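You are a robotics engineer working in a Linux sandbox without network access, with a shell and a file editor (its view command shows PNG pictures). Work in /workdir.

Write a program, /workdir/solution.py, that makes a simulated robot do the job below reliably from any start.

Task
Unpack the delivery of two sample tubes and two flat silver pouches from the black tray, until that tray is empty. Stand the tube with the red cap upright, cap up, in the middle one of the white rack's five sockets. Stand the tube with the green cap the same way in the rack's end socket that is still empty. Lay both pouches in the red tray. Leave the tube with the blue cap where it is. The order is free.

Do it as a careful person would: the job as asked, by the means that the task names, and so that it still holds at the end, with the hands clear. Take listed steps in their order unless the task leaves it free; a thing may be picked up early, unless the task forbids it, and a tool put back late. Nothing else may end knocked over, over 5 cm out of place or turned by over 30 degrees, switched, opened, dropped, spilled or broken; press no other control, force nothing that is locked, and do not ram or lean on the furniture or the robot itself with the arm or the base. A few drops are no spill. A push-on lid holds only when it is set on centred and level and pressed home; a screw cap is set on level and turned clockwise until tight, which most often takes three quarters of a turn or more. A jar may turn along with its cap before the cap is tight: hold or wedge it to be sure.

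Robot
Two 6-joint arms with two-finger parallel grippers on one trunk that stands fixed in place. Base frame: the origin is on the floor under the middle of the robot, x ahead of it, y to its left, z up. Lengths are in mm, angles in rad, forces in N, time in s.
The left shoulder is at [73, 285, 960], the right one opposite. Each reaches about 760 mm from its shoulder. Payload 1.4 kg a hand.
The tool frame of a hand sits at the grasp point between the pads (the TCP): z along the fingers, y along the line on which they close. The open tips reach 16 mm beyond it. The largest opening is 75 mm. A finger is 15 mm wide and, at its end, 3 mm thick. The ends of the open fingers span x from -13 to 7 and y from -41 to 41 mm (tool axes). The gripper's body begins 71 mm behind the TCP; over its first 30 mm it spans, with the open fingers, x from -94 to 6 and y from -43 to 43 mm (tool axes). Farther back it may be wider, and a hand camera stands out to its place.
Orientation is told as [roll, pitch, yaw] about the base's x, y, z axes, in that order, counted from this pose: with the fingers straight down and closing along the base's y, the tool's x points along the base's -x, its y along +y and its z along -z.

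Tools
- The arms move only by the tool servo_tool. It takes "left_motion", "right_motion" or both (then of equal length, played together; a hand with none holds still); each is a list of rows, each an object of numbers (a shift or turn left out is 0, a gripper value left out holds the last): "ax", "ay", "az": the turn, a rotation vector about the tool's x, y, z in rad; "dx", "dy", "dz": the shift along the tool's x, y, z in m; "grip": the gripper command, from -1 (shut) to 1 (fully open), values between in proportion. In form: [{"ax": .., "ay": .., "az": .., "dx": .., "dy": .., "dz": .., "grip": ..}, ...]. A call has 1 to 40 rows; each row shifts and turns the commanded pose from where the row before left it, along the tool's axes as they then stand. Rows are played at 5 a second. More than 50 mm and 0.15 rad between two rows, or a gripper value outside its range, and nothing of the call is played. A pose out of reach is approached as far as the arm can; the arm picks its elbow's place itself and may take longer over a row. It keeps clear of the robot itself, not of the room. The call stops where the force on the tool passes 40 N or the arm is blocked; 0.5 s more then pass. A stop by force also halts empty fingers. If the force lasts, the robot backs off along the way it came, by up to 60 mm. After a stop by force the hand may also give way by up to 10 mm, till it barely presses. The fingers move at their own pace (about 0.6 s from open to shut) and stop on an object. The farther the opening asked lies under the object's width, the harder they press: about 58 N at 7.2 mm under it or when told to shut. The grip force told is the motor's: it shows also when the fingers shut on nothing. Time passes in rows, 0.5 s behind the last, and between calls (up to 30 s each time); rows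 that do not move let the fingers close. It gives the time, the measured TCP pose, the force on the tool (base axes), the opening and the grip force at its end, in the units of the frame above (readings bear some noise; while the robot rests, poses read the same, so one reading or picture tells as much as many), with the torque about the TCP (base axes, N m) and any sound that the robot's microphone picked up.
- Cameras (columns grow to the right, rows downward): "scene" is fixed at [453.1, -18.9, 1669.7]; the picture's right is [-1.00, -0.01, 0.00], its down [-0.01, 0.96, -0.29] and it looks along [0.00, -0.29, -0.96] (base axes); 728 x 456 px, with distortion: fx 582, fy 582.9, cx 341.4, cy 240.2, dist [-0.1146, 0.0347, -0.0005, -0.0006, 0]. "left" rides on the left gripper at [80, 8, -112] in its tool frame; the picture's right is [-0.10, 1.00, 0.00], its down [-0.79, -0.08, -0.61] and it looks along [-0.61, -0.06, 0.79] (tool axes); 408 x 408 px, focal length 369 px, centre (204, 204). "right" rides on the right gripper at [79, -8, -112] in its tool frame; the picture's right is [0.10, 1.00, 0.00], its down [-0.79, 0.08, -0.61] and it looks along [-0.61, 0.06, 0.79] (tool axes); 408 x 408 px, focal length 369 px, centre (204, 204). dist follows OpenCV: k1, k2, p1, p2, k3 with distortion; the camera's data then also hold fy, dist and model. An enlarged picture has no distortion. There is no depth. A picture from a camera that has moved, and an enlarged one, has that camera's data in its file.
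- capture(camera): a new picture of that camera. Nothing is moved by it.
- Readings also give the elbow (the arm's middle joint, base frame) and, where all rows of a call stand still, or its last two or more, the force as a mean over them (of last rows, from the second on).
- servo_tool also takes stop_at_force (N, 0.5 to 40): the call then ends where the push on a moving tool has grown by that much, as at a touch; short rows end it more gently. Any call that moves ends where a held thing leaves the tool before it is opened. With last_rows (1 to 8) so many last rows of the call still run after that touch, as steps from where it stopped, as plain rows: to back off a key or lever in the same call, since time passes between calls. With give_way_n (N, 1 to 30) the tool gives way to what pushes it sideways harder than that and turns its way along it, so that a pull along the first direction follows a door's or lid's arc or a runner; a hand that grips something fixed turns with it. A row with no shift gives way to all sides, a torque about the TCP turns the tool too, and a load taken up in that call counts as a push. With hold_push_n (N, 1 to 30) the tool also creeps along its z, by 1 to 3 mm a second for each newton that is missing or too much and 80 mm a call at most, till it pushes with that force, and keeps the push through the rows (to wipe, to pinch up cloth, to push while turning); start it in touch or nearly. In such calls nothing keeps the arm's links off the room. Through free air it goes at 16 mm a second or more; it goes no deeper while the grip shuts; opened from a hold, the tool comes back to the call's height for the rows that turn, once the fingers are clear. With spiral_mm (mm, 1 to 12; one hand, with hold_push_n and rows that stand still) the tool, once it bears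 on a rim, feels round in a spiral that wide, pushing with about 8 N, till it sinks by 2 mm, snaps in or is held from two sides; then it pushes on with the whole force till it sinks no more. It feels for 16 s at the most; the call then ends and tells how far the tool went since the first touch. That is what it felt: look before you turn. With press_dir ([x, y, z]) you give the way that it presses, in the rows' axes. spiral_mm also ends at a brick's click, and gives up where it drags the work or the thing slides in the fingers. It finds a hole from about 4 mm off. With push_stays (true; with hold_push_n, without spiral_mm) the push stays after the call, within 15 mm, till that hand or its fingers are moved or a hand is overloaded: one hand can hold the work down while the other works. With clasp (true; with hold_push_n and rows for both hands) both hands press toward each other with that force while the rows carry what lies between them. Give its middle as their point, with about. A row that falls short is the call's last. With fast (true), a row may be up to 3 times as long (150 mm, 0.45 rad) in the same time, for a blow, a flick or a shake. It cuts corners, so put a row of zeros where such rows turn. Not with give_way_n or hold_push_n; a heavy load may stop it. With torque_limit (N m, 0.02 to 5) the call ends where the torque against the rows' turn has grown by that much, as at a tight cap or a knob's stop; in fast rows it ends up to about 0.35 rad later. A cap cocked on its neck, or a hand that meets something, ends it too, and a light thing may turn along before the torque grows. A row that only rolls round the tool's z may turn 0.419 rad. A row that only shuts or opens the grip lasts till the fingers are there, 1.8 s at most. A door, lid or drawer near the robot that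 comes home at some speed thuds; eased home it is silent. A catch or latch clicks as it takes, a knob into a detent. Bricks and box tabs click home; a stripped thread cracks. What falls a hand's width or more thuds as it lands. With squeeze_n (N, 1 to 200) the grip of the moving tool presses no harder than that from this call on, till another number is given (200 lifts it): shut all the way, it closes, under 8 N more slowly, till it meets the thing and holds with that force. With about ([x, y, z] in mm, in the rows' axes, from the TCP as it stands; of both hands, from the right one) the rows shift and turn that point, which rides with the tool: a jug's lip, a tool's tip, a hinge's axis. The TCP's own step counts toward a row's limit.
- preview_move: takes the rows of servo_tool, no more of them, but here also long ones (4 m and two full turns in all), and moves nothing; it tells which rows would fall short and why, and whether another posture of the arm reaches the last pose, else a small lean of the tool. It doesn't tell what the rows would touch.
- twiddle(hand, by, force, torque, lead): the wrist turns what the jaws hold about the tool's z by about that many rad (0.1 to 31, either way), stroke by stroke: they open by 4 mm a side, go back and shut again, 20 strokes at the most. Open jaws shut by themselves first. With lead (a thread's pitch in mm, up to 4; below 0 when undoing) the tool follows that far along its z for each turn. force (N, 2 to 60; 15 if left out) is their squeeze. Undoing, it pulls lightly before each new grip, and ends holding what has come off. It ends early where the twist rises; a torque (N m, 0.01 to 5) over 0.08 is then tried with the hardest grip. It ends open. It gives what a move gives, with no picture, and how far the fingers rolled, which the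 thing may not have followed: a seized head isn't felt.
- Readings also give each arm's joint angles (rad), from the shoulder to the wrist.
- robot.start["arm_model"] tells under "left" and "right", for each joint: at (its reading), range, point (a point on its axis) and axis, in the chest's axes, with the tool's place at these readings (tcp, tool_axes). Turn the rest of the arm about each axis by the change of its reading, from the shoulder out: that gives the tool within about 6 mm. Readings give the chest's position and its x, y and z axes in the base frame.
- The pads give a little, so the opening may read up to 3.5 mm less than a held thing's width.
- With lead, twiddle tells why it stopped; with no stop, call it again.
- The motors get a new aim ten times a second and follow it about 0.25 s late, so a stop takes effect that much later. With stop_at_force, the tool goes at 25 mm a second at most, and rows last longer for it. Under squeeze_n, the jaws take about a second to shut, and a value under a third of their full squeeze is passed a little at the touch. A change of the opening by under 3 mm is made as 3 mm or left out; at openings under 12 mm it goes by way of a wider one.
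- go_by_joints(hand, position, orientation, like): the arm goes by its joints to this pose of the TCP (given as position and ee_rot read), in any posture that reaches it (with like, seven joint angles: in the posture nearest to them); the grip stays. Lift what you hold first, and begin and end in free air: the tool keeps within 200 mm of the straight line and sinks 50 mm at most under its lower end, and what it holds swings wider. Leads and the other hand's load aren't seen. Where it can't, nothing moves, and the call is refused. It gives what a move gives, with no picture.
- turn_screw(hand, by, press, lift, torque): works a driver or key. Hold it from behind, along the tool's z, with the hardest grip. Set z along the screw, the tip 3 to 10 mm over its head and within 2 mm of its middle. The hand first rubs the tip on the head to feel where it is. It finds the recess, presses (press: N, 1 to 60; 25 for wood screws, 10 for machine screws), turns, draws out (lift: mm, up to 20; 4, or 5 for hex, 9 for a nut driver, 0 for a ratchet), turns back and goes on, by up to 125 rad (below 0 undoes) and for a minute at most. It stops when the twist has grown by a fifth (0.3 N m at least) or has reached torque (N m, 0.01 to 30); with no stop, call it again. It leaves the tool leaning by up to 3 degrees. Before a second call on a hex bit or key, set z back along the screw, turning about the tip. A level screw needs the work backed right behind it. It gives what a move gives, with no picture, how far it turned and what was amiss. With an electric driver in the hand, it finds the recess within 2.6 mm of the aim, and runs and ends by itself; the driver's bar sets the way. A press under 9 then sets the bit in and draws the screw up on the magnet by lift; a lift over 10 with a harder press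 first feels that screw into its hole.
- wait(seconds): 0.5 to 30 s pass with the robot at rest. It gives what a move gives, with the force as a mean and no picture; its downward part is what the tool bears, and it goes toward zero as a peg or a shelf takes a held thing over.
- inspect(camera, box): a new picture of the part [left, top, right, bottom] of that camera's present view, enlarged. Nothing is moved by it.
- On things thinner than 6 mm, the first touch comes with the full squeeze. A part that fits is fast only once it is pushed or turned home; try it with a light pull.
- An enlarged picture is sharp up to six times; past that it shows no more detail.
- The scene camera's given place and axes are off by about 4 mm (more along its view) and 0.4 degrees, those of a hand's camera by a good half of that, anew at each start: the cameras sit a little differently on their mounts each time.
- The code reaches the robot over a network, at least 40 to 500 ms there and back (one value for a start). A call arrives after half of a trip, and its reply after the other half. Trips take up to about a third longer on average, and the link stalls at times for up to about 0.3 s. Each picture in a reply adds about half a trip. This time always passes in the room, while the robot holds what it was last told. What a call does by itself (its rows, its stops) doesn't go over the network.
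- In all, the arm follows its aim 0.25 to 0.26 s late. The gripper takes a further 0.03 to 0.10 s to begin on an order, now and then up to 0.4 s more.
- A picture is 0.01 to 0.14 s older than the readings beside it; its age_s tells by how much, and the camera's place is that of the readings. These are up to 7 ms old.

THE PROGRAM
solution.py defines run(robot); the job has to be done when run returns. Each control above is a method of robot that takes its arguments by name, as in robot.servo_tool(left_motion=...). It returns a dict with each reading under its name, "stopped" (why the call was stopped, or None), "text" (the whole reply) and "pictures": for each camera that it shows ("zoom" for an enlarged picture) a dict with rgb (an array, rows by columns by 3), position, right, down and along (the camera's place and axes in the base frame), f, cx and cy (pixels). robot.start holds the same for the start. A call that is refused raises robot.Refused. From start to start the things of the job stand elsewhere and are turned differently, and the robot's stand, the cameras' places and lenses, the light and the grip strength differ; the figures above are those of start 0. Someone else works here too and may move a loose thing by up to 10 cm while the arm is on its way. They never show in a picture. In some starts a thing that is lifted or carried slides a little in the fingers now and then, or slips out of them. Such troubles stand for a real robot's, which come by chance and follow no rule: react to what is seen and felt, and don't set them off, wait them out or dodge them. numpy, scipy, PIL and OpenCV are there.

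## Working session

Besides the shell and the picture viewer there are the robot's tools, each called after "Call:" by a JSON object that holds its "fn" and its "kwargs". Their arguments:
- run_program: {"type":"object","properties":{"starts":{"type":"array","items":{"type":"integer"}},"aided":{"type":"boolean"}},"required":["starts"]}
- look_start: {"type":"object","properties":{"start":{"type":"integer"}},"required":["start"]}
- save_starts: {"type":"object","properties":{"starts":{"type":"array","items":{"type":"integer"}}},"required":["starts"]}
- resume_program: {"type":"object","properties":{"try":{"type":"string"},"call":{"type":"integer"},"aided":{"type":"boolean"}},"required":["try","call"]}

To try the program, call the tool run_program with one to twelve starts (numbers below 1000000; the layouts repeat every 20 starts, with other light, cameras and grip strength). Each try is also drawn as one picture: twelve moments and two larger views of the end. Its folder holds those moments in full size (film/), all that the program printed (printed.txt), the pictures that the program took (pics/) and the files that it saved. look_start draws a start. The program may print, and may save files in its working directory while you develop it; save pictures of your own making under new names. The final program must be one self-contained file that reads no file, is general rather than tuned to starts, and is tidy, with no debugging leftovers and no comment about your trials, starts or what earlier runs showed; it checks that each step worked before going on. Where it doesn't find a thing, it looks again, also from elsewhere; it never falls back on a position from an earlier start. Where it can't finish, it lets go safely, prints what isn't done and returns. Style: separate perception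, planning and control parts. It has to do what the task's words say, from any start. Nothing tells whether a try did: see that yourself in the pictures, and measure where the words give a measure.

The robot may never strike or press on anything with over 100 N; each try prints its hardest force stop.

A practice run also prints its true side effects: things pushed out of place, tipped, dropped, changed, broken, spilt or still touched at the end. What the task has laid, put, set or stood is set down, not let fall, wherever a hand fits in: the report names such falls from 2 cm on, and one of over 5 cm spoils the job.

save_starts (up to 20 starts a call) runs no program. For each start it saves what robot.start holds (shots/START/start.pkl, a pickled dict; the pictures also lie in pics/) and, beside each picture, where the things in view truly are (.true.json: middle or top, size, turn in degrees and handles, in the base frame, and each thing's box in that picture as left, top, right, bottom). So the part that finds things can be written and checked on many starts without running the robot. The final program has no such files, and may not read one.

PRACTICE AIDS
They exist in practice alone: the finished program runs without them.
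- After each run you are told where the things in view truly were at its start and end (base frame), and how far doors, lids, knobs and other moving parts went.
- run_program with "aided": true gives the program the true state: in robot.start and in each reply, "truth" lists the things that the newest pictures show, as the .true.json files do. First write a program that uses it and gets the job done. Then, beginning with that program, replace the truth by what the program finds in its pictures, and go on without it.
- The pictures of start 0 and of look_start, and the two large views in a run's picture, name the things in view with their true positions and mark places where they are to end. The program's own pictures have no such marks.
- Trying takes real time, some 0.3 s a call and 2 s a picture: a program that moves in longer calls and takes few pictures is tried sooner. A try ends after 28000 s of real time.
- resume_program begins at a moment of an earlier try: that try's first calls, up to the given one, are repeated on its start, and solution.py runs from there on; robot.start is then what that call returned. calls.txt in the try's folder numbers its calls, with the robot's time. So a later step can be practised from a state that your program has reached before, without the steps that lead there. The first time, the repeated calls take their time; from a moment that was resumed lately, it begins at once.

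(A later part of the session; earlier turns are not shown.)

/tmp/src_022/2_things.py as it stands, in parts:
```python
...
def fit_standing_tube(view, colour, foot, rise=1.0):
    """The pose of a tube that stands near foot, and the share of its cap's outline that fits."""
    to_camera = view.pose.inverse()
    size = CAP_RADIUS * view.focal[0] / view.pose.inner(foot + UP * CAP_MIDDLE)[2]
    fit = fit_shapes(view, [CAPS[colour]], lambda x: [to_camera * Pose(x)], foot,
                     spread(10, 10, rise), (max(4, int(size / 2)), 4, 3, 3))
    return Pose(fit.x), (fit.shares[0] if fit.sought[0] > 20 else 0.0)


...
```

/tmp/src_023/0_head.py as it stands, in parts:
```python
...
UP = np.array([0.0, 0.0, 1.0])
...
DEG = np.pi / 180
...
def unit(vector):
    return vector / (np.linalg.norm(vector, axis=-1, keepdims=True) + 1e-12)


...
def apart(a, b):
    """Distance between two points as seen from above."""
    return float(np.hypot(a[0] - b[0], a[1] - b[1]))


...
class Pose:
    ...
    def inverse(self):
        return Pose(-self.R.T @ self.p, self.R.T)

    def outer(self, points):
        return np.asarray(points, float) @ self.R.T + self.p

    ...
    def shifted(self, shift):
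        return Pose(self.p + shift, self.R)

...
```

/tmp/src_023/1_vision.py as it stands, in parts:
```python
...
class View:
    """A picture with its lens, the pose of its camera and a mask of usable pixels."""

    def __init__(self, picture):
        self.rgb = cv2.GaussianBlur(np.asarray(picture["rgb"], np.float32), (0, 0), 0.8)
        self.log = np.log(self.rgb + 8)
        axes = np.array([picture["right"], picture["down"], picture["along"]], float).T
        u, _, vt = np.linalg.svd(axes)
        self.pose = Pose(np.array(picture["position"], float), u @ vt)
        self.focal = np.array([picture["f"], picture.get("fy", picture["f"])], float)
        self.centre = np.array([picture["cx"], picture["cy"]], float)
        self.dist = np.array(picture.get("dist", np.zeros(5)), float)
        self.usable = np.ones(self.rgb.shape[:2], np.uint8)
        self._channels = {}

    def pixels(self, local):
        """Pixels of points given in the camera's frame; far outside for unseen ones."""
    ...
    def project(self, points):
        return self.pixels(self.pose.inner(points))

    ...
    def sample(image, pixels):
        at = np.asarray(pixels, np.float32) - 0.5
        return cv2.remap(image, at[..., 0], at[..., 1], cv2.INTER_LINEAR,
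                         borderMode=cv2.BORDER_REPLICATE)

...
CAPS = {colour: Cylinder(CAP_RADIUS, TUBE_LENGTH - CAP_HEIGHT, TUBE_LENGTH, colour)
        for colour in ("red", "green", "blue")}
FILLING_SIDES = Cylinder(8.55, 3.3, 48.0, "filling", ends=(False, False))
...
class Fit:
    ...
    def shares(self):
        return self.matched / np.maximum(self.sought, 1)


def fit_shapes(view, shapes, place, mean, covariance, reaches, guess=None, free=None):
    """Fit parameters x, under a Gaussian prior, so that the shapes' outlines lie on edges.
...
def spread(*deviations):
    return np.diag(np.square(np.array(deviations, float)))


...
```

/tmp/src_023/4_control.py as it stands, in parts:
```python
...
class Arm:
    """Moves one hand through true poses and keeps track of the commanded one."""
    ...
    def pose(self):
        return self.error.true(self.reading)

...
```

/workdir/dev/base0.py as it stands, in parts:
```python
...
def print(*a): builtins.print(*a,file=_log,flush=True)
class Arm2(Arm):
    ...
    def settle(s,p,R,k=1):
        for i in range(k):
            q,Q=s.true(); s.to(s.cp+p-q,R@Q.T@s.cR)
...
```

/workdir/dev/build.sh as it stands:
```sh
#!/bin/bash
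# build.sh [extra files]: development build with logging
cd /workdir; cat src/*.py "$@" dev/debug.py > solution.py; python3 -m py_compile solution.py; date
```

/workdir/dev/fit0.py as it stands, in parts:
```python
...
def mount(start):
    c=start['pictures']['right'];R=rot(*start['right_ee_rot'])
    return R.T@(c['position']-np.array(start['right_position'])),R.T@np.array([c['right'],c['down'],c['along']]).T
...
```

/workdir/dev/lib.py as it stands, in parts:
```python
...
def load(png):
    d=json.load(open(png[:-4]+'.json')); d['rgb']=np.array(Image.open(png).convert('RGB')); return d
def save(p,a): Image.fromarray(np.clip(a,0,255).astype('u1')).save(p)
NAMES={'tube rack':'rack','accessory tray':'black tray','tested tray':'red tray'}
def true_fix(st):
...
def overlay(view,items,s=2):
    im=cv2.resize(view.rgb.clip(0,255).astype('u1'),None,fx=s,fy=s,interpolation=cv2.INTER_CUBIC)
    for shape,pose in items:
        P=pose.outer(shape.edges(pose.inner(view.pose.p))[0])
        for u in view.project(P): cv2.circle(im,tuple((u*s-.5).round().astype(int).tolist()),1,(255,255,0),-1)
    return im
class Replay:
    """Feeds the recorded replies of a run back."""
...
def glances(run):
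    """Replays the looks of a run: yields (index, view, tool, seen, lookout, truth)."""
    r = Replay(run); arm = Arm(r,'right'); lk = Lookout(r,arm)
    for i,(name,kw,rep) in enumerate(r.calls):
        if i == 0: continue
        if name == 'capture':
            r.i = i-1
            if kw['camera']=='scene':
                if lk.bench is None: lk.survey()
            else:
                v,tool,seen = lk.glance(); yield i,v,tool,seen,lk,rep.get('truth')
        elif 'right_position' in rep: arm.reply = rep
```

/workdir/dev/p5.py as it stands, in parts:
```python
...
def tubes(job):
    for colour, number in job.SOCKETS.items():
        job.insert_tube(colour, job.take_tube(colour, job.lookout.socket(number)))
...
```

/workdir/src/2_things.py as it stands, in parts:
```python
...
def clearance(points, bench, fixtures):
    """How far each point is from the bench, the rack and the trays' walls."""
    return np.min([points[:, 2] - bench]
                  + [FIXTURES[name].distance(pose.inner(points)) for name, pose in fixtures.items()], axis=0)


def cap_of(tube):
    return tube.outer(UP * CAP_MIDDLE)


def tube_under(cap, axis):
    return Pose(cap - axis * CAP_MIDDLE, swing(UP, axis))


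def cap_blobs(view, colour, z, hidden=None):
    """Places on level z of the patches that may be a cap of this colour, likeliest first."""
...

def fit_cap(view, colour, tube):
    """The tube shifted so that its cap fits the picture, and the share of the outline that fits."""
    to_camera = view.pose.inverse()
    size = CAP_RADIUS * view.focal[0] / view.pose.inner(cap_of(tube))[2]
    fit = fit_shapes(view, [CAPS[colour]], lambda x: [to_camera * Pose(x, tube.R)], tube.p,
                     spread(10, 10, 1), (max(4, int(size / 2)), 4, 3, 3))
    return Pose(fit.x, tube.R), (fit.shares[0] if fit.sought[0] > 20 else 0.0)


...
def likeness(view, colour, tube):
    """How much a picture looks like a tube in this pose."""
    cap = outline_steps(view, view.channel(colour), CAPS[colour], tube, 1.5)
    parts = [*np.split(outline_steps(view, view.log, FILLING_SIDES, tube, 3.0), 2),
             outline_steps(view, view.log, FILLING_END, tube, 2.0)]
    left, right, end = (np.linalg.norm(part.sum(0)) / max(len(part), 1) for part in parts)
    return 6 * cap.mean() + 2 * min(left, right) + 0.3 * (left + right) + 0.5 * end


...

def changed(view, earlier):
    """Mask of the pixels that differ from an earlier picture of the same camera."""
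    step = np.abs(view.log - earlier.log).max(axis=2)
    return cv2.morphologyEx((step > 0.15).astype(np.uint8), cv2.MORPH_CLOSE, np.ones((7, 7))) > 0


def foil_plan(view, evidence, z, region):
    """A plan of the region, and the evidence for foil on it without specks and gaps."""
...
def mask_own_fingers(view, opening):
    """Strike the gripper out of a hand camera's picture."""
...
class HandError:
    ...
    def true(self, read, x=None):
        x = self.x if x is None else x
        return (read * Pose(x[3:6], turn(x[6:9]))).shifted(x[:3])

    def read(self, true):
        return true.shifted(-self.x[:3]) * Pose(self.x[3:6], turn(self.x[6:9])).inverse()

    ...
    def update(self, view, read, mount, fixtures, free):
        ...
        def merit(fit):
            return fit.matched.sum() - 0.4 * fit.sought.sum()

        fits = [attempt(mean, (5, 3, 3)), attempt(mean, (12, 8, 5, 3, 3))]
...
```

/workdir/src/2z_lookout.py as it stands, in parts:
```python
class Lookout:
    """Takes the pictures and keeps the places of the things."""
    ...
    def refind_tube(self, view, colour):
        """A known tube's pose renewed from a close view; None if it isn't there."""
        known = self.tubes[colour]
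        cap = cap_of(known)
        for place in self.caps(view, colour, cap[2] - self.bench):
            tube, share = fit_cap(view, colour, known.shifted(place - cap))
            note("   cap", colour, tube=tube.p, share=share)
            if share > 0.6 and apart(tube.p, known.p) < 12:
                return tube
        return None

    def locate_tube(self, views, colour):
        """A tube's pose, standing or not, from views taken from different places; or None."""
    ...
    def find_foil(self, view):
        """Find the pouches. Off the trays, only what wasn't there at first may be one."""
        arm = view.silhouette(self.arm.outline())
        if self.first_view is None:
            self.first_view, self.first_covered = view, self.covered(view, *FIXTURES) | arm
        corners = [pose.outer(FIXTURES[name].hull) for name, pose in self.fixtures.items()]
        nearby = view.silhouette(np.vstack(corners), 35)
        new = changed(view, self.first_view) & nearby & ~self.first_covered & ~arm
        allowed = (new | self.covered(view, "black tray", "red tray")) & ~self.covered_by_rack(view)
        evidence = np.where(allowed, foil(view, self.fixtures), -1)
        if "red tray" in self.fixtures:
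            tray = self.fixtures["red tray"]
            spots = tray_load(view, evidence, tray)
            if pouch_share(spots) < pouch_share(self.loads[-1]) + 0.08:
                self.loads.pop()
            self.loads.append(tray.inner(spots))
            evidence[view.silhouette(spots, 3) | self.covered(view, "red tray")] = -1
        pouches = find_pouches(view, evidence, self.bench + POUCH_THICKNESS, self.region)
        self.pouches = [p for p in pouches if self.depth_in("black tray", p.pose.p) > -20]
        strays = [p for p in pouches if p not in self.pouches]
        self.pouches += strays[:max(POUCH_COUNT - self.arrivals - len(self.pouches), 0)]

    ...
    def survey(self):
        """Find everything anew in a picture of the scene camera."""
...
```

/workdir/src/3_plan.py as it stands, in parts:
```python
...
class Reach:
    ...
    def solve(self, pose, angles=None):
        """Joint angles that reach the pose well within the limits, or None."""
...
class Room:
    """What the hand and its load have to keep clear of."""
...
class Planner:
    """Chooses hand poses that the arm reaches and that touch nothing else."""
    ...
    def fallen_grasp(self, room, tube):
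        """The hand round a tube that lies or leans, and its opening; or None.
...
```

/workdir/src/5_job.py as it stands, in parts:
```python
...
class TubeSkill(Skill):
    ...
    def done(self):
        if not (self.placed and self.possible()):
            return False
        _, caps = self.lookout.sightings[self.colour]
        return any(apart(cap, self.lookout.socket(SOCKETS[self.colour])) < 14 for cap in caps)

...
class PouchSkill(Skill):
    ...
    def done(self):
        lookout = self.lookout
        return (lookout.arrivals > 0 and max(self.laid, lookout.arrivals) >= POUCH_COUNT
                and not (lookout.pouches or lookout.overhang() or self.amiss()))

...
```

View /tmp/m.png

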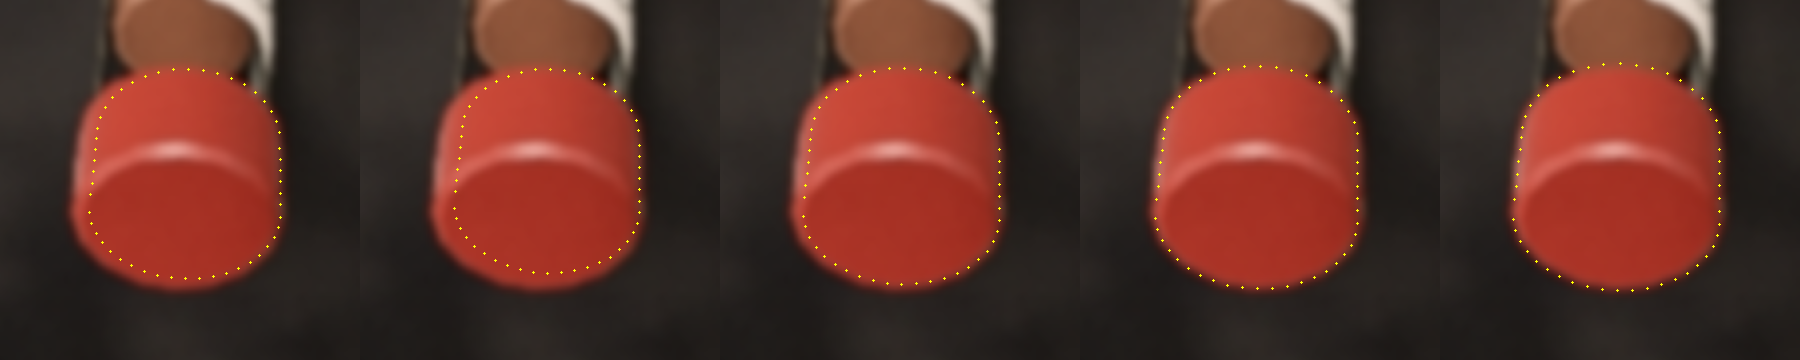

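```bash
cd /workdir; grep -n "survey\|TRUE.*\(rack\|tray\)" runs/023_start4/log.txt | cut -c1-250 | head -14; grep -n "glance" runs/023_start4/log.txt | sed -n '10,40p' | cut -c1-190
cat > /tmp/t18.py <<'Q'
exec(open('/workdir/dev/lib.py').read())
import re
def note(*a,**k): pass
for run in sys.argv[1:]:
    L=open(f'/workdir/runs/{run}/log.txt').read().split('\n'); c=pickle.load(open(f'/workdir/runs/{run}/calls.pkl','rb'))
    arm=Arm(Replay(run),'right'); lk=Lookout(Replay(run),arm); out=run+': '
    for a,b in zip(L,L[1:]):
        if 'glance' in a and ' cap ' in b:
            n=int(re.search(r'#(\d+)',a)[1]); num=lambda s: np.array([float(t) for t in re.findall(r'-?\d+\.?\d*',s)])
            arm.error.x=np.r_[num(re.search(r' x=\[(.*?)\]',a)[1]),num(re.search(r' r=\[(.*?)\]',a)[1])*DEG]
            v=View(c[n][2]['pictures']['right']); mask_own_fingers(v,60); read=v.pose*lk.mount.inverse(); v.pose=arm.error.true(read)*lk.mount
            col=b.split(' cap ')[1].split()[0]; p=num(re.search(r'tube=\[(.*?)\]',b)[1]); tc=v.pose.inverse()
            f=fit_shapes(v,[CAPS[col]],lambda x:[tc*Pose(x)],p,spread(10,10,8),(8,5,3,3))
            out+=f' {col[0]}{f.x[2]-p[2]:+.0f}({float(b.split("share=")[1]):.1f}>{f.shares[0]:.1f})'
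        if 'slid' in b and 'glance' in a: out+=' s%+.0f'%num(b.split(' x=')[1])[2]
    print(out)
Q
python3 /tmp/t18.py 019_start2{6,7,8,9} 019_start3{0,1} 023_start{0,1,4,5,6,9}
```

```text
6:[6s #3] survey bench=733.58 fixtures={black tray:<[ 540.7 -505.   733.6] yaw-0.1 z[ 0.   0.  57.3]>, red tray:<[ 559.1 -163.8  733.6] yaw-84.7 z[ 0.   0.  57.3]>, rack:<[ 540.6 -304.1  733.6] yaw-0.2 z[ 0.   0.  57.3]>}
35:[42s #19] survey bench=733.58 fixtures={black tray:<[ 540.6 -505.3  733.6] yaw-0.2 z[ 0.   0.  57.3]>, red tray:<[ 559.1 -163.8  733.6] yaw-84.6 z[ 0.   0.  57.3]>, rack:<[ 540.5 -303.5  733.6] yaw-0.1 z[ 0.   0.  57.3]>}
58:[78s #34]       TRUE accessory tray (537.00, -502.00, 754.00) size (280.00, 300.00, 28.00) yaw 1.00 tilt 0 (740.00, 768.00)
76:[101s #42] survey bench=733.58 fixtures={black tray:<[ 537.2 -506.7  733.6] yaw0.4 z[ 0.   0.  57.3]>, red tray:<[ 559.1 -163.7  733.6] yaw-84.7 z[ 0.   0.  57.3]>, rack:<[ 540.5 -303.1  733.6] yaw0.1 z[ 0.   0.  57.3]>}
120:[157s #65] survey bench=733.58 fixtures={black tray:<[ 537.8 -507.3  733.6] yaw0.3 z[ 0.   0.  57.3]>, red tray:<[ 559.1 -163.8  733.6] yaw-84.7 z[ 0.   0.  57.3]>, rack:<[ 540.5 -303.2  733.6] yaw0.0 z[ 0.   0.  57.3]>}
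170:[209s #91] survey bench=733.58 fixtures={black tray:<[ 537.8 -507.2  733.6] yaw0.3 z[ 0.   0.  57.3]>, red tray:<[ 559.1 -163.7  733.6] yaw-84.7 z[ 0.   0.  57.3]>, rack:<[ 540.5 -303.2  733.6] yaw0.0 z[ 0.   0.  57.3]>}
197:[240s #105] survey bench=733.58 fixtures={black tray:<[ 537.7 -507.2  733.6] yaw0.3 z[ 0.   0.  57.3]>, red tray:<[ 559.1 -163.7  733.6] yaw-84.7 z[ 0.   0.  57.3]>, rack:<[ 540.5 -303.1  733.6] yaw0.0 z[ 0.   0.  57.3]>}
240:[291s #128] survey bench=733.58 fixtures={black tray:<[ 538.4 -506.9  733.6] yaw0.2 z[ 0.   0.  57.3]>, red tray:<[ 559.1 -163.7  733.6] yaw-84.7 z[ 0.   0.  57.3]>, rack:<[ 540.5 -303.2  733.6] yaw0.0 z[ 0.   0.  57.3]>}
259:[315s #139] survey bench=733.58 fixtures={black tray:<[ 538.4 -506.9  733.6] yaw0.2 z[ 0.   0.  57.3]>, red tray:<[ 559.1 -163.7  733.6] yaw-84.7 z[ 0.   0.  57.3]>, rack:<[ 540.5 -303.2  733.6] yaw0.0 z[ 0.   0.  57.3]>}
279:[340s #151] survey bench=733.58 fixtures={black tray:<[ 538.4 -506.9  733.6] yaw0.2 z[ 0.   0.  57.3]>, red tray:<[ 559.1 -163.7  733.6] yaw-84.6 z[ 0.   0.  57.3]>, rack:<[ 540.5 -303.2  733.6] yaw0.1 z[ 0.   0.  57.3]>}
298:[364s #162] survey bench=733.58 fixtures={black tray:<[ 538.4 -506.9  733.6] yaw0.2 z[ 0.   0.  57.3]>, red tray:<[ 559.1 -163.7  733.6] yaw-84.6 z[ 0.   0.  57.3]>, rack:<[ 540.5 -303.2  733.6] yaw0.1 z[ 0.   0.  57.3]>}
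317:[388s #173] survey bench=733.58 fixtures={black tray:<[ 538.4 -506.9  733.6] yaw0.2 z[ 0.   0.  57.3]>, red tray:<[ 559.1 -163.8  733.6] yaw-84.7 z[ 0.   0.  57.3]>, rack:<[ 540.5 -303.2  733.6] yaw0.0 z[ 0.   0.  57.3]>}
336:[412s #184] survey bench=733.58 fixtures={black tray:<[ 538.4 -506.9  733.6] yaw0.2 z[ 0.   0.  57.3]>, red tray:<[ 559.1 -163.7  733.6] yaw-84.7 z[ 0.   0.  57.3]>, rack:<[ 540.5 -303.2  733.6] yaw0.0 z[ 0.   0.  57.3]>}
355:[435s #195] survey bench=733.58 fixtures={black tray:<[ 538.4 -506.9  733.6] yaw0.2 z[ 0.   0.  57.3]>, red tray:<[ 559.2 -163.7  733.6] yaw-84.7 z[ 0.   0.  57.3]>, rack:<[ 540.5 -303.2  733.6] yaw0.1 z[ 0.   0.  57.3]>}
53:[75s #32] glance good=False x=[-2.2 -0.7 -8.   0.4  0.1  1.5] r=[1.  0.9 1.4] seen={black tray:(0.84, 14), red tray:(0.00, 0), rack:(0.37, 31)}
59:[78s #34] glance good=True x=[-0.7 -2.5 -8.7 -0.1  0.3  1.6] r=[0.94, -0.01, 0.31] seen={black tray:(0.79, 14), red tray:(0.00, 0), rack:(0.67, 25)}
64:[86s #36] glance good=True x=[-1.8 -2.2 -6.4 -0.2  0.3  1.6] r=[0.1 1.7 1.3] seen={black tray:(1.00, 5), red tray:(1.00, 16), rack:(0.81, 151)}
79:[107s #44] glance good=True x=[-6.5 -3.5 -0.5  1.  -0.9  2.5] r=[ 0.9 -0.   1.6] seen={black tray:(1.00, 74), red tray:(0.21, 19), rack:(0.76, 96)}
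81:[110s #46] glance good=True x=[-0.  -4.9 -3.2  2.1  0.9  3. ] r=[ 1.1 -0.5  1.2] seen={black tray:(1.00, 64), red tray:(1.00, 3), rack:(0.94, 198)}
83:[115s #48] glance good=True x=[-1.7 -2.5 -1.   1.6  1.2  2.8] r=[0.8 1.1 1.2] seen={black tray:(0.87, 56), red tray:(0.94, 17), rack:(0.62, 223)}
87:[124s #50] glance good=True x=[ 0.1 -2.4 -2.2  1.9  1.4  2.9] r=[ 0.2 -0.8  1.3] seen={black tray:(0.95, 42), red tray:(0.00, 0), rack:(0.00, 0)}
93:[134s #55] glance good=True x=[ 1.1  1.  -0.3  2.3  1.2  2.9] r=[-0.11, -0.48, 0.8] seen={black tray:(0.90, 22), red tray:(0.00, 0), rack:(0.69, 42)}
99:[137s #57] glance good=True x=[ 1.5 -0.3 -1.2  2.2  1.3  2.8] r=[-0.14, -0.42, 0.76] seen={black tray:(0.95, 41), red tray:(0.00, 0), rack:(0.00, 0)}
106:[143s #59] glance good=True x=[ 0.   1.4 -8.6  0.9  1.4  1.4] r=[ 0.7 -1.1  0.8] seen={black tray:(1.00, 43), red tray:(0.85, 33), rack:(0.87, 260)}
123:[162s #67] glance good=True x=[-0.2 -3.9 -6.   1.   0.9  1.9] r=[0.9 0.  1.3] seen={black tray:(0.97, 102), red tray:(0.38, 17), rack:(0.59, 55)}
125:[166s #69] glance good=True x=[ 0.3 -4.  -5.2  1.   0.9  1.9] r=[ 1.2 -0.6  1.2] seen={black tray:(0.97, 113), red tray:(0.00, 0), rack:(0.80, 155)}
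127:[170s #71] glance good=True x=[-0.8 -1.4 -4.1  0.8  1.1  1.9] r=[1.  0.8 1. ] seen={black tray:(0.94, 65), red tray:(0.80, 15), rack:(0.63, 230)}
131:[175s #73] glance good=True x=[-2.6 -4.4 -4.7  0.6  0.8  1.7] r=[1.  0.7 1.2] seen={black tray:(1.00, 48), red tray:(0.00, 0), rack:(0.60, 160)}
134:[179s #75] glance good=True x=[-2.5 -4.8 -4.4  0.6  0.8  1.7] r=[1.1 0.6 1.2] seen={black tray:(1.00, 44), red tray:(0.00, 0), rack:(0.60, 80)}
138:[184s #78] glance good=True x=[-2.4 -4.9 -4.7  0.6  0.8  1.7] r=[1.1 0.6 1.2] seen={black tray:(1.00, 53), red tray:(0.00, 0), rack:(0.59, 80)}
145:[190s #81] glance good=True x=[-2.  -5.3 -5.2  0.6  0.8  1.7] r=[1.2 0.6 1.2] seen={black tray:(1.00, 24), red tray:(0.75, 12), rack:(0.97, 69)}
150:[193s #83] glance good=True x=[-1.7 -5.  -5.6  0.6  0.8  1.8] r=[1.2 0.5 1.1] seen={black tray:(1.00, 15), red tray:(1.00, 8), rack:(0.81, 21)}
164:[204s #89] glance good=True x=[-1.6 -4.9 -6.7  0.6  0.8  1.8] r=[1.3 0.4 1.1] seen={black tray:(1.00, 20), red tray:(0.83, 12), rack:(1.00, 38)}
174:[216s #93] glance good=True x=[-1.4 -4.6 -6.5  0.7  0.9  1.8] r=[1.2 0.4 1.3] seen={black tray:(1.00, 44), red tray:(0.00, 0), rack:(0.57, 22)}
177:[219s #95] glance good=True x=[-1.2 -4.5 -6.6  0.7  0.9  1.8] r=[1.2 0.3 1.4] seen={black tray:(1.00, 35), red tray:(0.00, 0), rack:(1.00, 8)}
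181:[224s #98] glance good=True x=[-1.  -4.4 -6.8  0.7  0.9  1.8] r=[1.3 0.3 1.4] seen={black tray:(1.00, 38), red tray:(0.00, 0), rack:(1.00, 7)}
190:[233s #102] glance good=True x=[-0.9 -4.8 -6.2  0.7  0.9  1.8] r=[1.4 0.3 1.1] seen={black tray:(1.00, 34), red tray:(0.63, 27), rack:(0.98, 65)}
200:[245s #107] glance good=True x=[-1.1 -4.7 -3.7  0.8  0.8  1.8] r=[0.9 0.3 1.1] seen={black tray:(1.00, 106), red tray:(0.83, 10), rack:(0.85, 20)}
202:[248s #109] glance good=True x=[ 0.2 -3.8 -4.7  0.9  0.9  1.8] r=[ 1.1 -0.6  1.2] seen={black tray:(0.98, 91), red tray:(0.00, 0), rack:(0.75, 53)}
204:[254s #111] glance good=True x=[-0.7 -1.5 -4.2  0.7  1.   1.7] r=[0.9 0.8 1. ] seen={black tray:(0.99, 77), red tray:(0.89, 18), rack:(0.63, 161)}
208:[258s #113] glance good=True x=[-1.2 -2.8 -5.7  0.7  1.   1.6] r=[1.1 0.6 1.4] seen={black tray:(0.96, 58), red tray:(1.00, 5), rack:(0.58, 78)}
215:[267s #118] glance good=True x=[-1.3 -2.4 -4.7  0.7  1.   1.6] r=[1.1 0.6 1.3] seen={black tray:(0.79, 33), red tray:(1.00, 2), rack:(0.56, 67)}
221:[270s #120] glance good=True x=[-2.2 -2.7 -5.5  0.7  0.9  1.7] r=[0.9 0.8 1.3] seen={black tray:(0.95, 53), red tray:(1.00, 6), rack:(0.61, 101)}
227:[277s #122] glance good=True x=[ 0.3  0.2 -8.9  0.7  0.9  1.8] r=[0.72, -0.81, 0.87] seen={black tray:(1.00, 44), red tray:(0.85, 35), rack:(0.84, 209)}
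243:[296s #130] glance good=True x=[-0.8 -4.4 -3.3  0.6  0.6  1.8] r=[1.1 0.5 1.1] seen={black tray:(0.98, 106), red tray:(0.29, 17), rack:(0.80, 49)}
019_start26:  g+0(1.0>1.0) g-0(0.8>0.8) s+0 s-0 s+0 g-1(1.0>1.0) r-1(1.0>1.0) r-1(1.0>1.0) s+0 s-3 s-0 r-0(1.0>1.0)
019_start27:  g+1(1.0>1.0) g+0(1.0>1.0) s+0 s-0 s-0 g-1(1.0>1.0) r+0(1.0>1.0) r-0(1.0>1.0) s+0 s-0 s-0 s+0 s-0 r-3(1.0>0.9)
019_start28:  g+1(1.0>1.0) g+0(1.0>1.0) s+0 s-0 s-0 g-1(1.0>1.0) r-0(1.0>1.0) r-0(1.0>1.0) s+1 s-12 s-10 s+0 s-0 s+0 s-0 r-1(1.0>1.0)
019_start29:  g-1(1.0>1.0) g-0(1.0>1.0) s+0 s+0 s+0 g-1(1.0>1.0) r-1(1.0>1.0) r-0(1.0>1.0) s+0 s+0 s-0 r-1(1.0>1.0)
019_start30:  g-0(1.0>1.0) g-0(1.0>1.0) s-0 s-0 s-0 g-1(1.0>1.0) r-1(1.0>1.0) r-1(1.0>1.0) s+0 s-0 s+0 r-0(1.0>1.0)
019_start31:  g+1(1.0>1.0) g+1(1.0>1.0) s+1 s-0 s-0 g-0(1.0>1.0) r-0(1.0>1.0) r-0(1.0>1.0) s+0 s-0 s-0 r-0(1.0>1.0)Traceback (most recent call last):
  File "/tmp/t18.py", line 12, in <module>
    col=b.split(' cap ')[1].split()[0]; p=num(re.search(r'tube=\[(.*?)\]',b)[1]); tc=v.pose.inverse()
                                              ~~~~~~~~~~~~~~~~~~~~~~~~~~~~~~^^^
TypeError: 'NoneType' object is not subscriptable
```

```bash
cd /workdir; python3 - <<'Q'
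def sub(p,a,b):
    s=open(p).read(); assert s.count(a)==1,(p,a,s.count(a)); open(p,'w').write(s.replace(a,b))
p='src/2_things.py'
sub(p,'''def fit_cap(view, colour, tube):
    """The tube shifted so that its cap fits the picture, and the share of the outline that fits."""
''','''def fit_cap(view, colour, tube, rise=1):
    """The tube shifted so that its cap fits the picture, and the share of the outline that fits.

    rise is the doubt about its height, which only a close view can settle.
    """
''')
sub(p,"spread(10, 10, 1), (max","spread(10, 10, rise), (max")
sub(p,"""            return fit.matched.sum() - 0.4 * fit.sought.sum()
""","""            surprise = (fit.x - mean) @ np.linalg.solve(covariance, fit.x - mean)
            return fit.matched.sum() - 0.4 * fit.sought.sum() - SURPRISE * surprise
""")
p='src/2z_lookout.py'
sub(p,"fit_cap(view, colour, known.shifted(place - cap))","fit_cap(view, colour, known.shifted(place - cap), rise=5)")
sub(p,"apart(tube.p, known.p) < 12","np.linalg.norm(tube.p - known.p) < 16")
p='dev/lib.py'
sub(p,"                if lk.bench is None: lk.survey()","                if f'#{i}] survey' in text: lk.survey()")
sub(p,"    r = Replay(run); arm = Arm(r,'right'); lk = Lookout(r,arm)\n","    r = Replay(run); arm = Arm(r,'right'); lk = Lookout(r,arm); text = open(f'/workdir/runs/{run}/log.txt').read()\n")
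Q
cat > /tmp/t19.py <<'Q'
exec(open('/workdir/dev/lib.py').read())
log=[]
def note(*a,**k):
    if a[0]=='glance': log.append(k)
# cap size as an independent check of the hand's distance
for SURPRISE in eval(sys.argv[1]):
  allz=[]
  for run in sys.argv[2:]:
    log.clear(); dz=[]
    for i,v,tool,seen,lk,truth in glances(run):
        t=lk.tubes.get('blue')
        if t is None or not log[-1]['good']: continue
        for p in cap_blobs(v,'blue',cap_of(t)[2])[:1]:
            f,sh=fit_cap(v,'blue',t.shifted(p-cap_of(t)),8)
            if sh>0.85: dz.append(np.linalg.norm(f.p-t.p))
    allz+=dz
    print(SURPRISE,run[4:],'bad',sum(not k['good'] for k in log),'/',len(log),'n',len(dz),'err50/90/max',np.percentile(dz or [0],[50,90,100]).round(1),'zrange',np.ptp([k['x'][2]-k['x'][5] for k in log]).round(1))
  print('ALL',np.percentile(allz,[50,75,90,97]))
Q
python3 /tmp/t19.py "(0,1,2.5)" 023_start{0,1,4,5,6,9} 019_start2{6,8}
```

```text
Still running in the background as job /tmp/bash_jobs.1000/f96672737606 (pid 10826).
```

```bash
cat /tmp/bash_jobs.1000/f96672737606/std{out,err}
```

```text
0 start0 bad 0 / 74 n 33 err50/90/max [1.8 3.  3.2] zrange 7.5
0 start1 bad 4 / 48 n 8 err50/90/max [3.4 8.8 9.2] zrange 9.1
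0 start4 bad 1 / 67 n 24 err50/90/max [2.6 4.9 9.1] zrange 13.3
0 start5 bad 9 / 93 n 19 err50/90/max [1.8 3.1 3.5] zrange 15.3
0 start6 bad 4 / 48 n 6 err50/90/max [3.7 6.6 7.8] zrange 10.8
0 start9 bad 1 / 41 n 5 err50/90/max [ 2.6 10.2 13.7] zrange 9.7
0 start26 bad 1 / 25 n 2 err50/90/max [2.1 2.2 2.2] zrange 7.7
0 start28 bad 0 / 23 n 2 err50/90/max [1.6 2.2 2.4] zrange 3.1
ALL [2.28 3.03 4.69 8.74]
1 start0 bad 0 / 74 n 33 err50/90/max [1.8 3.  3.3] zrange 7.5
1 start1 bad 4 / 48 n 8 err50/90/max [3.3 8.8 9.1] zrange 5.1
1 start4 bad 1 / 67 n 24 err50/90/max [2.7 4.9 8.7] zrange 13.4
1 start5 bad 8 / 93 n 19 err50/90/max [1.7 3.5 4.4] zrange 15.0
1 start6 bad 4 / 48 n 6 err50/90/max [2.5 5.1 5.3] zrange 9.0
1 start9 bad 1 / 41 n 5 err50/90/max [ 4.7 10.7 13.1] zrange 11.7
1 start26 bad 1 / 25 n 2 err50/90/max [2.1 2.2 2.2] zrange 7.6
1 start28 bad 0 / 23 n 2 err50/90/max [1.6 2.2 2.4] zrange 3.2
ALL [2.21 3.17 4.65 8.63]
2.5 start0 bad 0 / 74 n 33 err50/90/max [1.8 3.2 4.4] zrange 7.6
2.5 start1 bad 4 / 48 n 8 err50/90/max [3.3 8.7 9.1] zrange 10.6
2.5 start4 bad 1 / 67 n 24 err50/90/max [2.7 4.2 5.1] zrange 13.4
2.5 start5 bad 7 / 93 n 20 err50/90/max [ 1.6  3.  12.1] zrange 8.9
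2.5 start6 bad 5 / 48 n 6 err50/90/max [2.5 4.1 5.3] zrange 9.4
2.5 start9 bad 2 / 41 n 4 err50/90/max [ 2.5 10.  13.2] zrange 9.7
2.5 start26 bad 1 / 25 n 2 err50/90/max [2.1 2.2 2.2] zrange 7.6
2.5 start28 bad 0 / 23 n 2 err50/90/max [1.7 2.2 2.4] zrange 3.2
ALL [2.15 2.88 4.19 8.62]
```

```bash
cd /workdir; sed -i 's/- SURPRISE \* surprise/- 1.5 * surprise/' src/2_things.py; cat > /tmp/t20.py <<'Q'
exec(open('/workdir/dev/lib.py').read())
def note(*a,**k): pass
vs=[]
for i,v,tool,seen,lk,truth in glances('023_start0'):
    if 20<i<=25: vs.append(v)
    if i>=25: break
sv=lk.sightings['green'][0]; views=[sv]+vs
t=lk.locate_tube(views,'green'); print(t.p,t.axis,cap_of(t),lk.bench,[x for x in truth if 'susp' in x['name']])
pickle.dump((views,lk.bench,lk.fixtures,t,lk.tubes),open('/tmp/g0.pkl','wb')) if 0 else None
for ax in (t.axis,-t.axis*[1,1,0]):
    tt=tube_under(cap_of(t),unit(ax)); print(ax,[round(likeness(v,'green',tt),2) for v in views], clearance(tt.outer([UP*z for z in (10,30,50,70)]),lk.bench+3,lk.fixtures))
ims=[overlay(v,[(CAPS['green'],t),(FILLING_SIDES,t)],1) for v in vs]
c=sv.project(cap_of(t)).astype(int); ims.append(cv2.resize(overlay(sv,[],1)[c[1]-51:c[1]+51,c[0]-51:c[0]+51],(408,408),interpolation=cv2.INTER_CUBIC))
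save('/tmp/m.png',np.hstack(ims))
pl=Planner(lk.arm.reach,lk.arm.error); room=Room(lk.bench,lk.fixtures,[x for c,x in lk.tubes.items() if c!='green'])
off=lk.fixtures['rack'].p-[540,-299.5,740]
for y in (-343,-340,-338):
  tr=tube_under(np.array([543,y,751.5])+off,np.array([1.,0,0])); print(y,cap_of(tr),pl.fallen_grasp(room,tr))
Q
python3 /tmp/t20.py
```

```text
[ 628.47 -344.86  757.19] [-1.  0.  0.] [ 549.97 -344.86  757.19] 745.6396886811297 [{'name': 'suspension tube', 'centre': [600.0, -410.0, 786.0], 'size': [22.0, 22.0, 85.0], 'yaw': 0.0, 'tilt': 0, 'foot_top_z': [744.0, 829.0]}, {'name': 'suspension tube', 'centre': [507.0, -340.0, 751.0], 'size': [22.0, 22.0, 85.0], 'yaw': 90.0, 'tilt': 90, 'foot_top_z': [737.0, 765.0]}, {'name': 'suspension tube', 'centre': [460.0, -299.0, 787.0], 'size': [22.0, 22.0, 85.0], 'yaw': 0.0, 'tilt': 0, 'foot_top_z': [745.0, 830.0]}]
[-1.  0.  0.] [np.float32(2.78), np.float32(1.86), np.float32(2.81), np.float32(2.37)] [8.55 8.55 8.55 8.55]
[ 1. -0. -0.] [np.float32(2.99), np.float32(1.73), np.float32(1.84), np.float32(1.79)] [8.55 8.55 8.55 8.55]
-343 [ 549.32 -348.49  757.14] (Pose(p=array([ 493.82, -348.35,  768.9 ]), R=array([[-1.  , -0.  ,  0.  ],
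       [-0.  ,  0.87,  0.5 ],
       [-0.  ,  0.5 , -0.87]])), 32)
-340 [ 549.32 -345.49  757.14] None
-338 [ 549.32 -343.49  757.14] None
```

View /tmp/m.png

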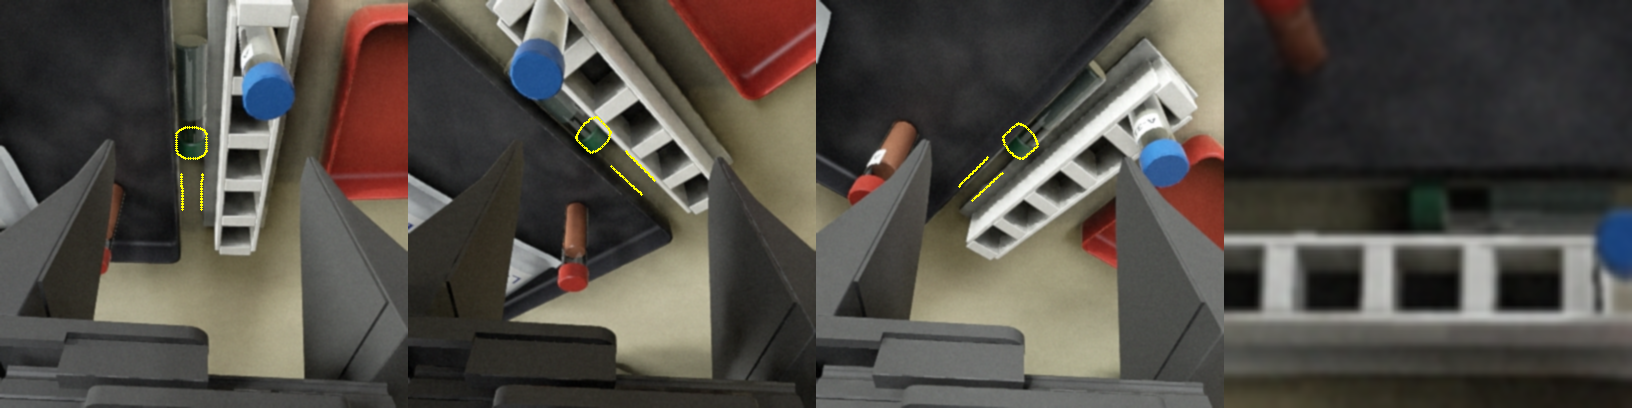

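```bash
cd /workdir; python3 - <<'Q'
def sub(p,a,b):
    s=open(p).read(); assert s.count(a)==1,(p,a,s.count(a)); open(p,'w').write(s.replace(a,b))
p='src/1_vision.py'
sub(p,'''    """A picture with its lens, the pose of its camera and a mask of usable pixels."""''','''    """A picture with its lens, the pose of its camera and masks of usable and of changed pixels."""''')
sub(p,"""        self._channels = {}
""","""        self.changed = np.zeros_like(self.usable)
        self._channels = {}

    def compare(self, earlier):
        \"\"\"Mark the pixels that differ from an earlier picture of the same, fixed camera.\"\"\"
        step = np.abs(self.log - earlier.log).max(axis=2)
        self.changed = cv2.morphologyEx((step > 0.15).astype(np.uint8), cv2.MORPH_CLOSE, np.ones((7, 7)))
""")
p='src/2_things.py'
sub(p,'''def changed(view, earlier):
    """Mask of the pixels that differ from an earlier picture of the same camera."""
    step = np.abs(view.log - earlier.log).max(axis=2)
    return cv2.morphologyEx((step > 0.15).astype(np.uint8), cv2.MORPH_CLOSE, np.ones((7, 7))) > 0


''','')
sub(p,"""    return 6 * cap.mean() + 2 * min(left, right) + 0.3 * (left + right) + 0.5 * end
""","""    new = view.sample(view.changed, view.project(tube.outer(UP * np.arange(6, 66, 4)[:, None]))[None])
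    return 6 * cap.mean() + 2 * min(left, right) + 0.3 * (left + right) + 0.5 * end + NEW * new.mean()
""")
p='src/2z_lookout.py'
sub(p,"""        new = changed(view, self.first_view) & nearby""","""        view.compare(self.first_view)
        new = (view.changed > 0) & nearby""")
Q
cat > /tmp/t21.py <<'Q'
exec(open('/workdir/dev/lib.py').read())
import re
def note(*a,**k): pass
for run in sys.argv[1:]:
    text=open(f'/workdir/runs/{run}/log.txt').read(); ex=[int(n) for n in re.findall(r'#(\d+)\] examined',text)]; vs=[]; done=[]; out=run+':'
    sv=[int(n) for n in re.findall(r'#(\d+)\] survey',text)]
    for i,v,tool,seen,lk,truth in glances(run):
        vs.append((i,v,lk.arm.error.confirmed))
        if i in ex:
            last=max(s for s in sv if s<i); hv=[v for j,v,ok in vs if j>last and ok] or [v for j,v,ok in vs if j>last]
            rk=[x for x in truth if x['name']=='tube rack']; off=lk.fixtures['rack'].p+UP*20-rk[0]['centre'] if rk else 0
            for t in truth:
                if 'susp' in t['name'] and t['tilt']>25 and not any(np.linalg.norm(np.subtract(t['centre'],d))<3 for d in done):
                    done.append(t['centre']); res=[]
                    for NEW in (0,3):
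                        fits=[lk.locate_tube([lk.sightings[c][0]]+hv,c) for c in ('red','green') if c in lk.sightings]
                        res.append(min([np.linalg.norm(f.outer(UP*42.5)-off-t['centre']) for f in fits if f]+[999]))
                    out+=' %.0f>%.0f'%tuple(res)
        if i>=min(max(ex),130): break
    print(out,flush=True)
Q
(python3 /tmp/t21.py 023_start{0,1,4,5,6,9} > /tmp/a.txt 2>&1 &  python3 /tmp/t21.py 022_start{0,1,2,4,5,6,7,8,9} >/tmp/b.txt 2>&1; wait); cat /tmp/a.txt /tmp/b.txt
```

```text
023_start0: 73>73 3>3
023_start1: 1>1 1>1 1>1
023_start4: 3>3 2>2 2>2
023_start5: 1>1 1>1 39>39 16>16 1>1 1>1 1>1
023_start6: 1>1 1>1 1>1
023_start9: 6>6 2>2
022_start0: 2>2 3>3 2>2 2>2
022_start1: 1>1 1>1 2>2 3>3
022_start2: 2>2
022_start4: 50>7 1>1 9>9
022_start5: 2>2 1>1
022_start6: 2>2 4>4 6>6 1>1 1>1 1>1
022_start7: 4>4 3>3 1>1 3>3
022_start8: 2>2
022_start9: 86>86 1>1
```

```bash
cd /workdir; sed -i 's/ + NEW \* new.mean()/ + 3 * new.mean()/' src/2_things.py; cat > dev/final.sh <<'Q'
#!/bin/bash
# the final file: no logging
cd /workdir; python3 - <<'P'
import glob,re
s=''.join(open(f).read().rstrip('\n')+'\n\n\n' for f in sorted(glob.glob('src/*.py')))
s='\n'.join(l for l in s.split('\n') if not re.match(r'\s*(def )?note\(',l))
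s=re.sub(r'\n{4,}','\n\n\n',s).rstrip('\n')+'\n'
open('solution.py','w').write(s)
P
python3 -m py_compile solution.py; grep -c 'note(' solution.py; wc -l solution.py; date
Q
chmod +x dev/final.sh; dev/final.sh; awk 'length>110{print FILENAME": "FNR": "length}' solution.py; python3 -m pyflakes solution.py 2>&1 | head; dev/build.sh
```

```text
0
2087 solution.py
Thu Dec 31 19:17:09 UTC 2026
solution.py: 1667: 111
python3.13: No module named pyflakes
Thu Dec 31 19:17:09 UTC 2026
```

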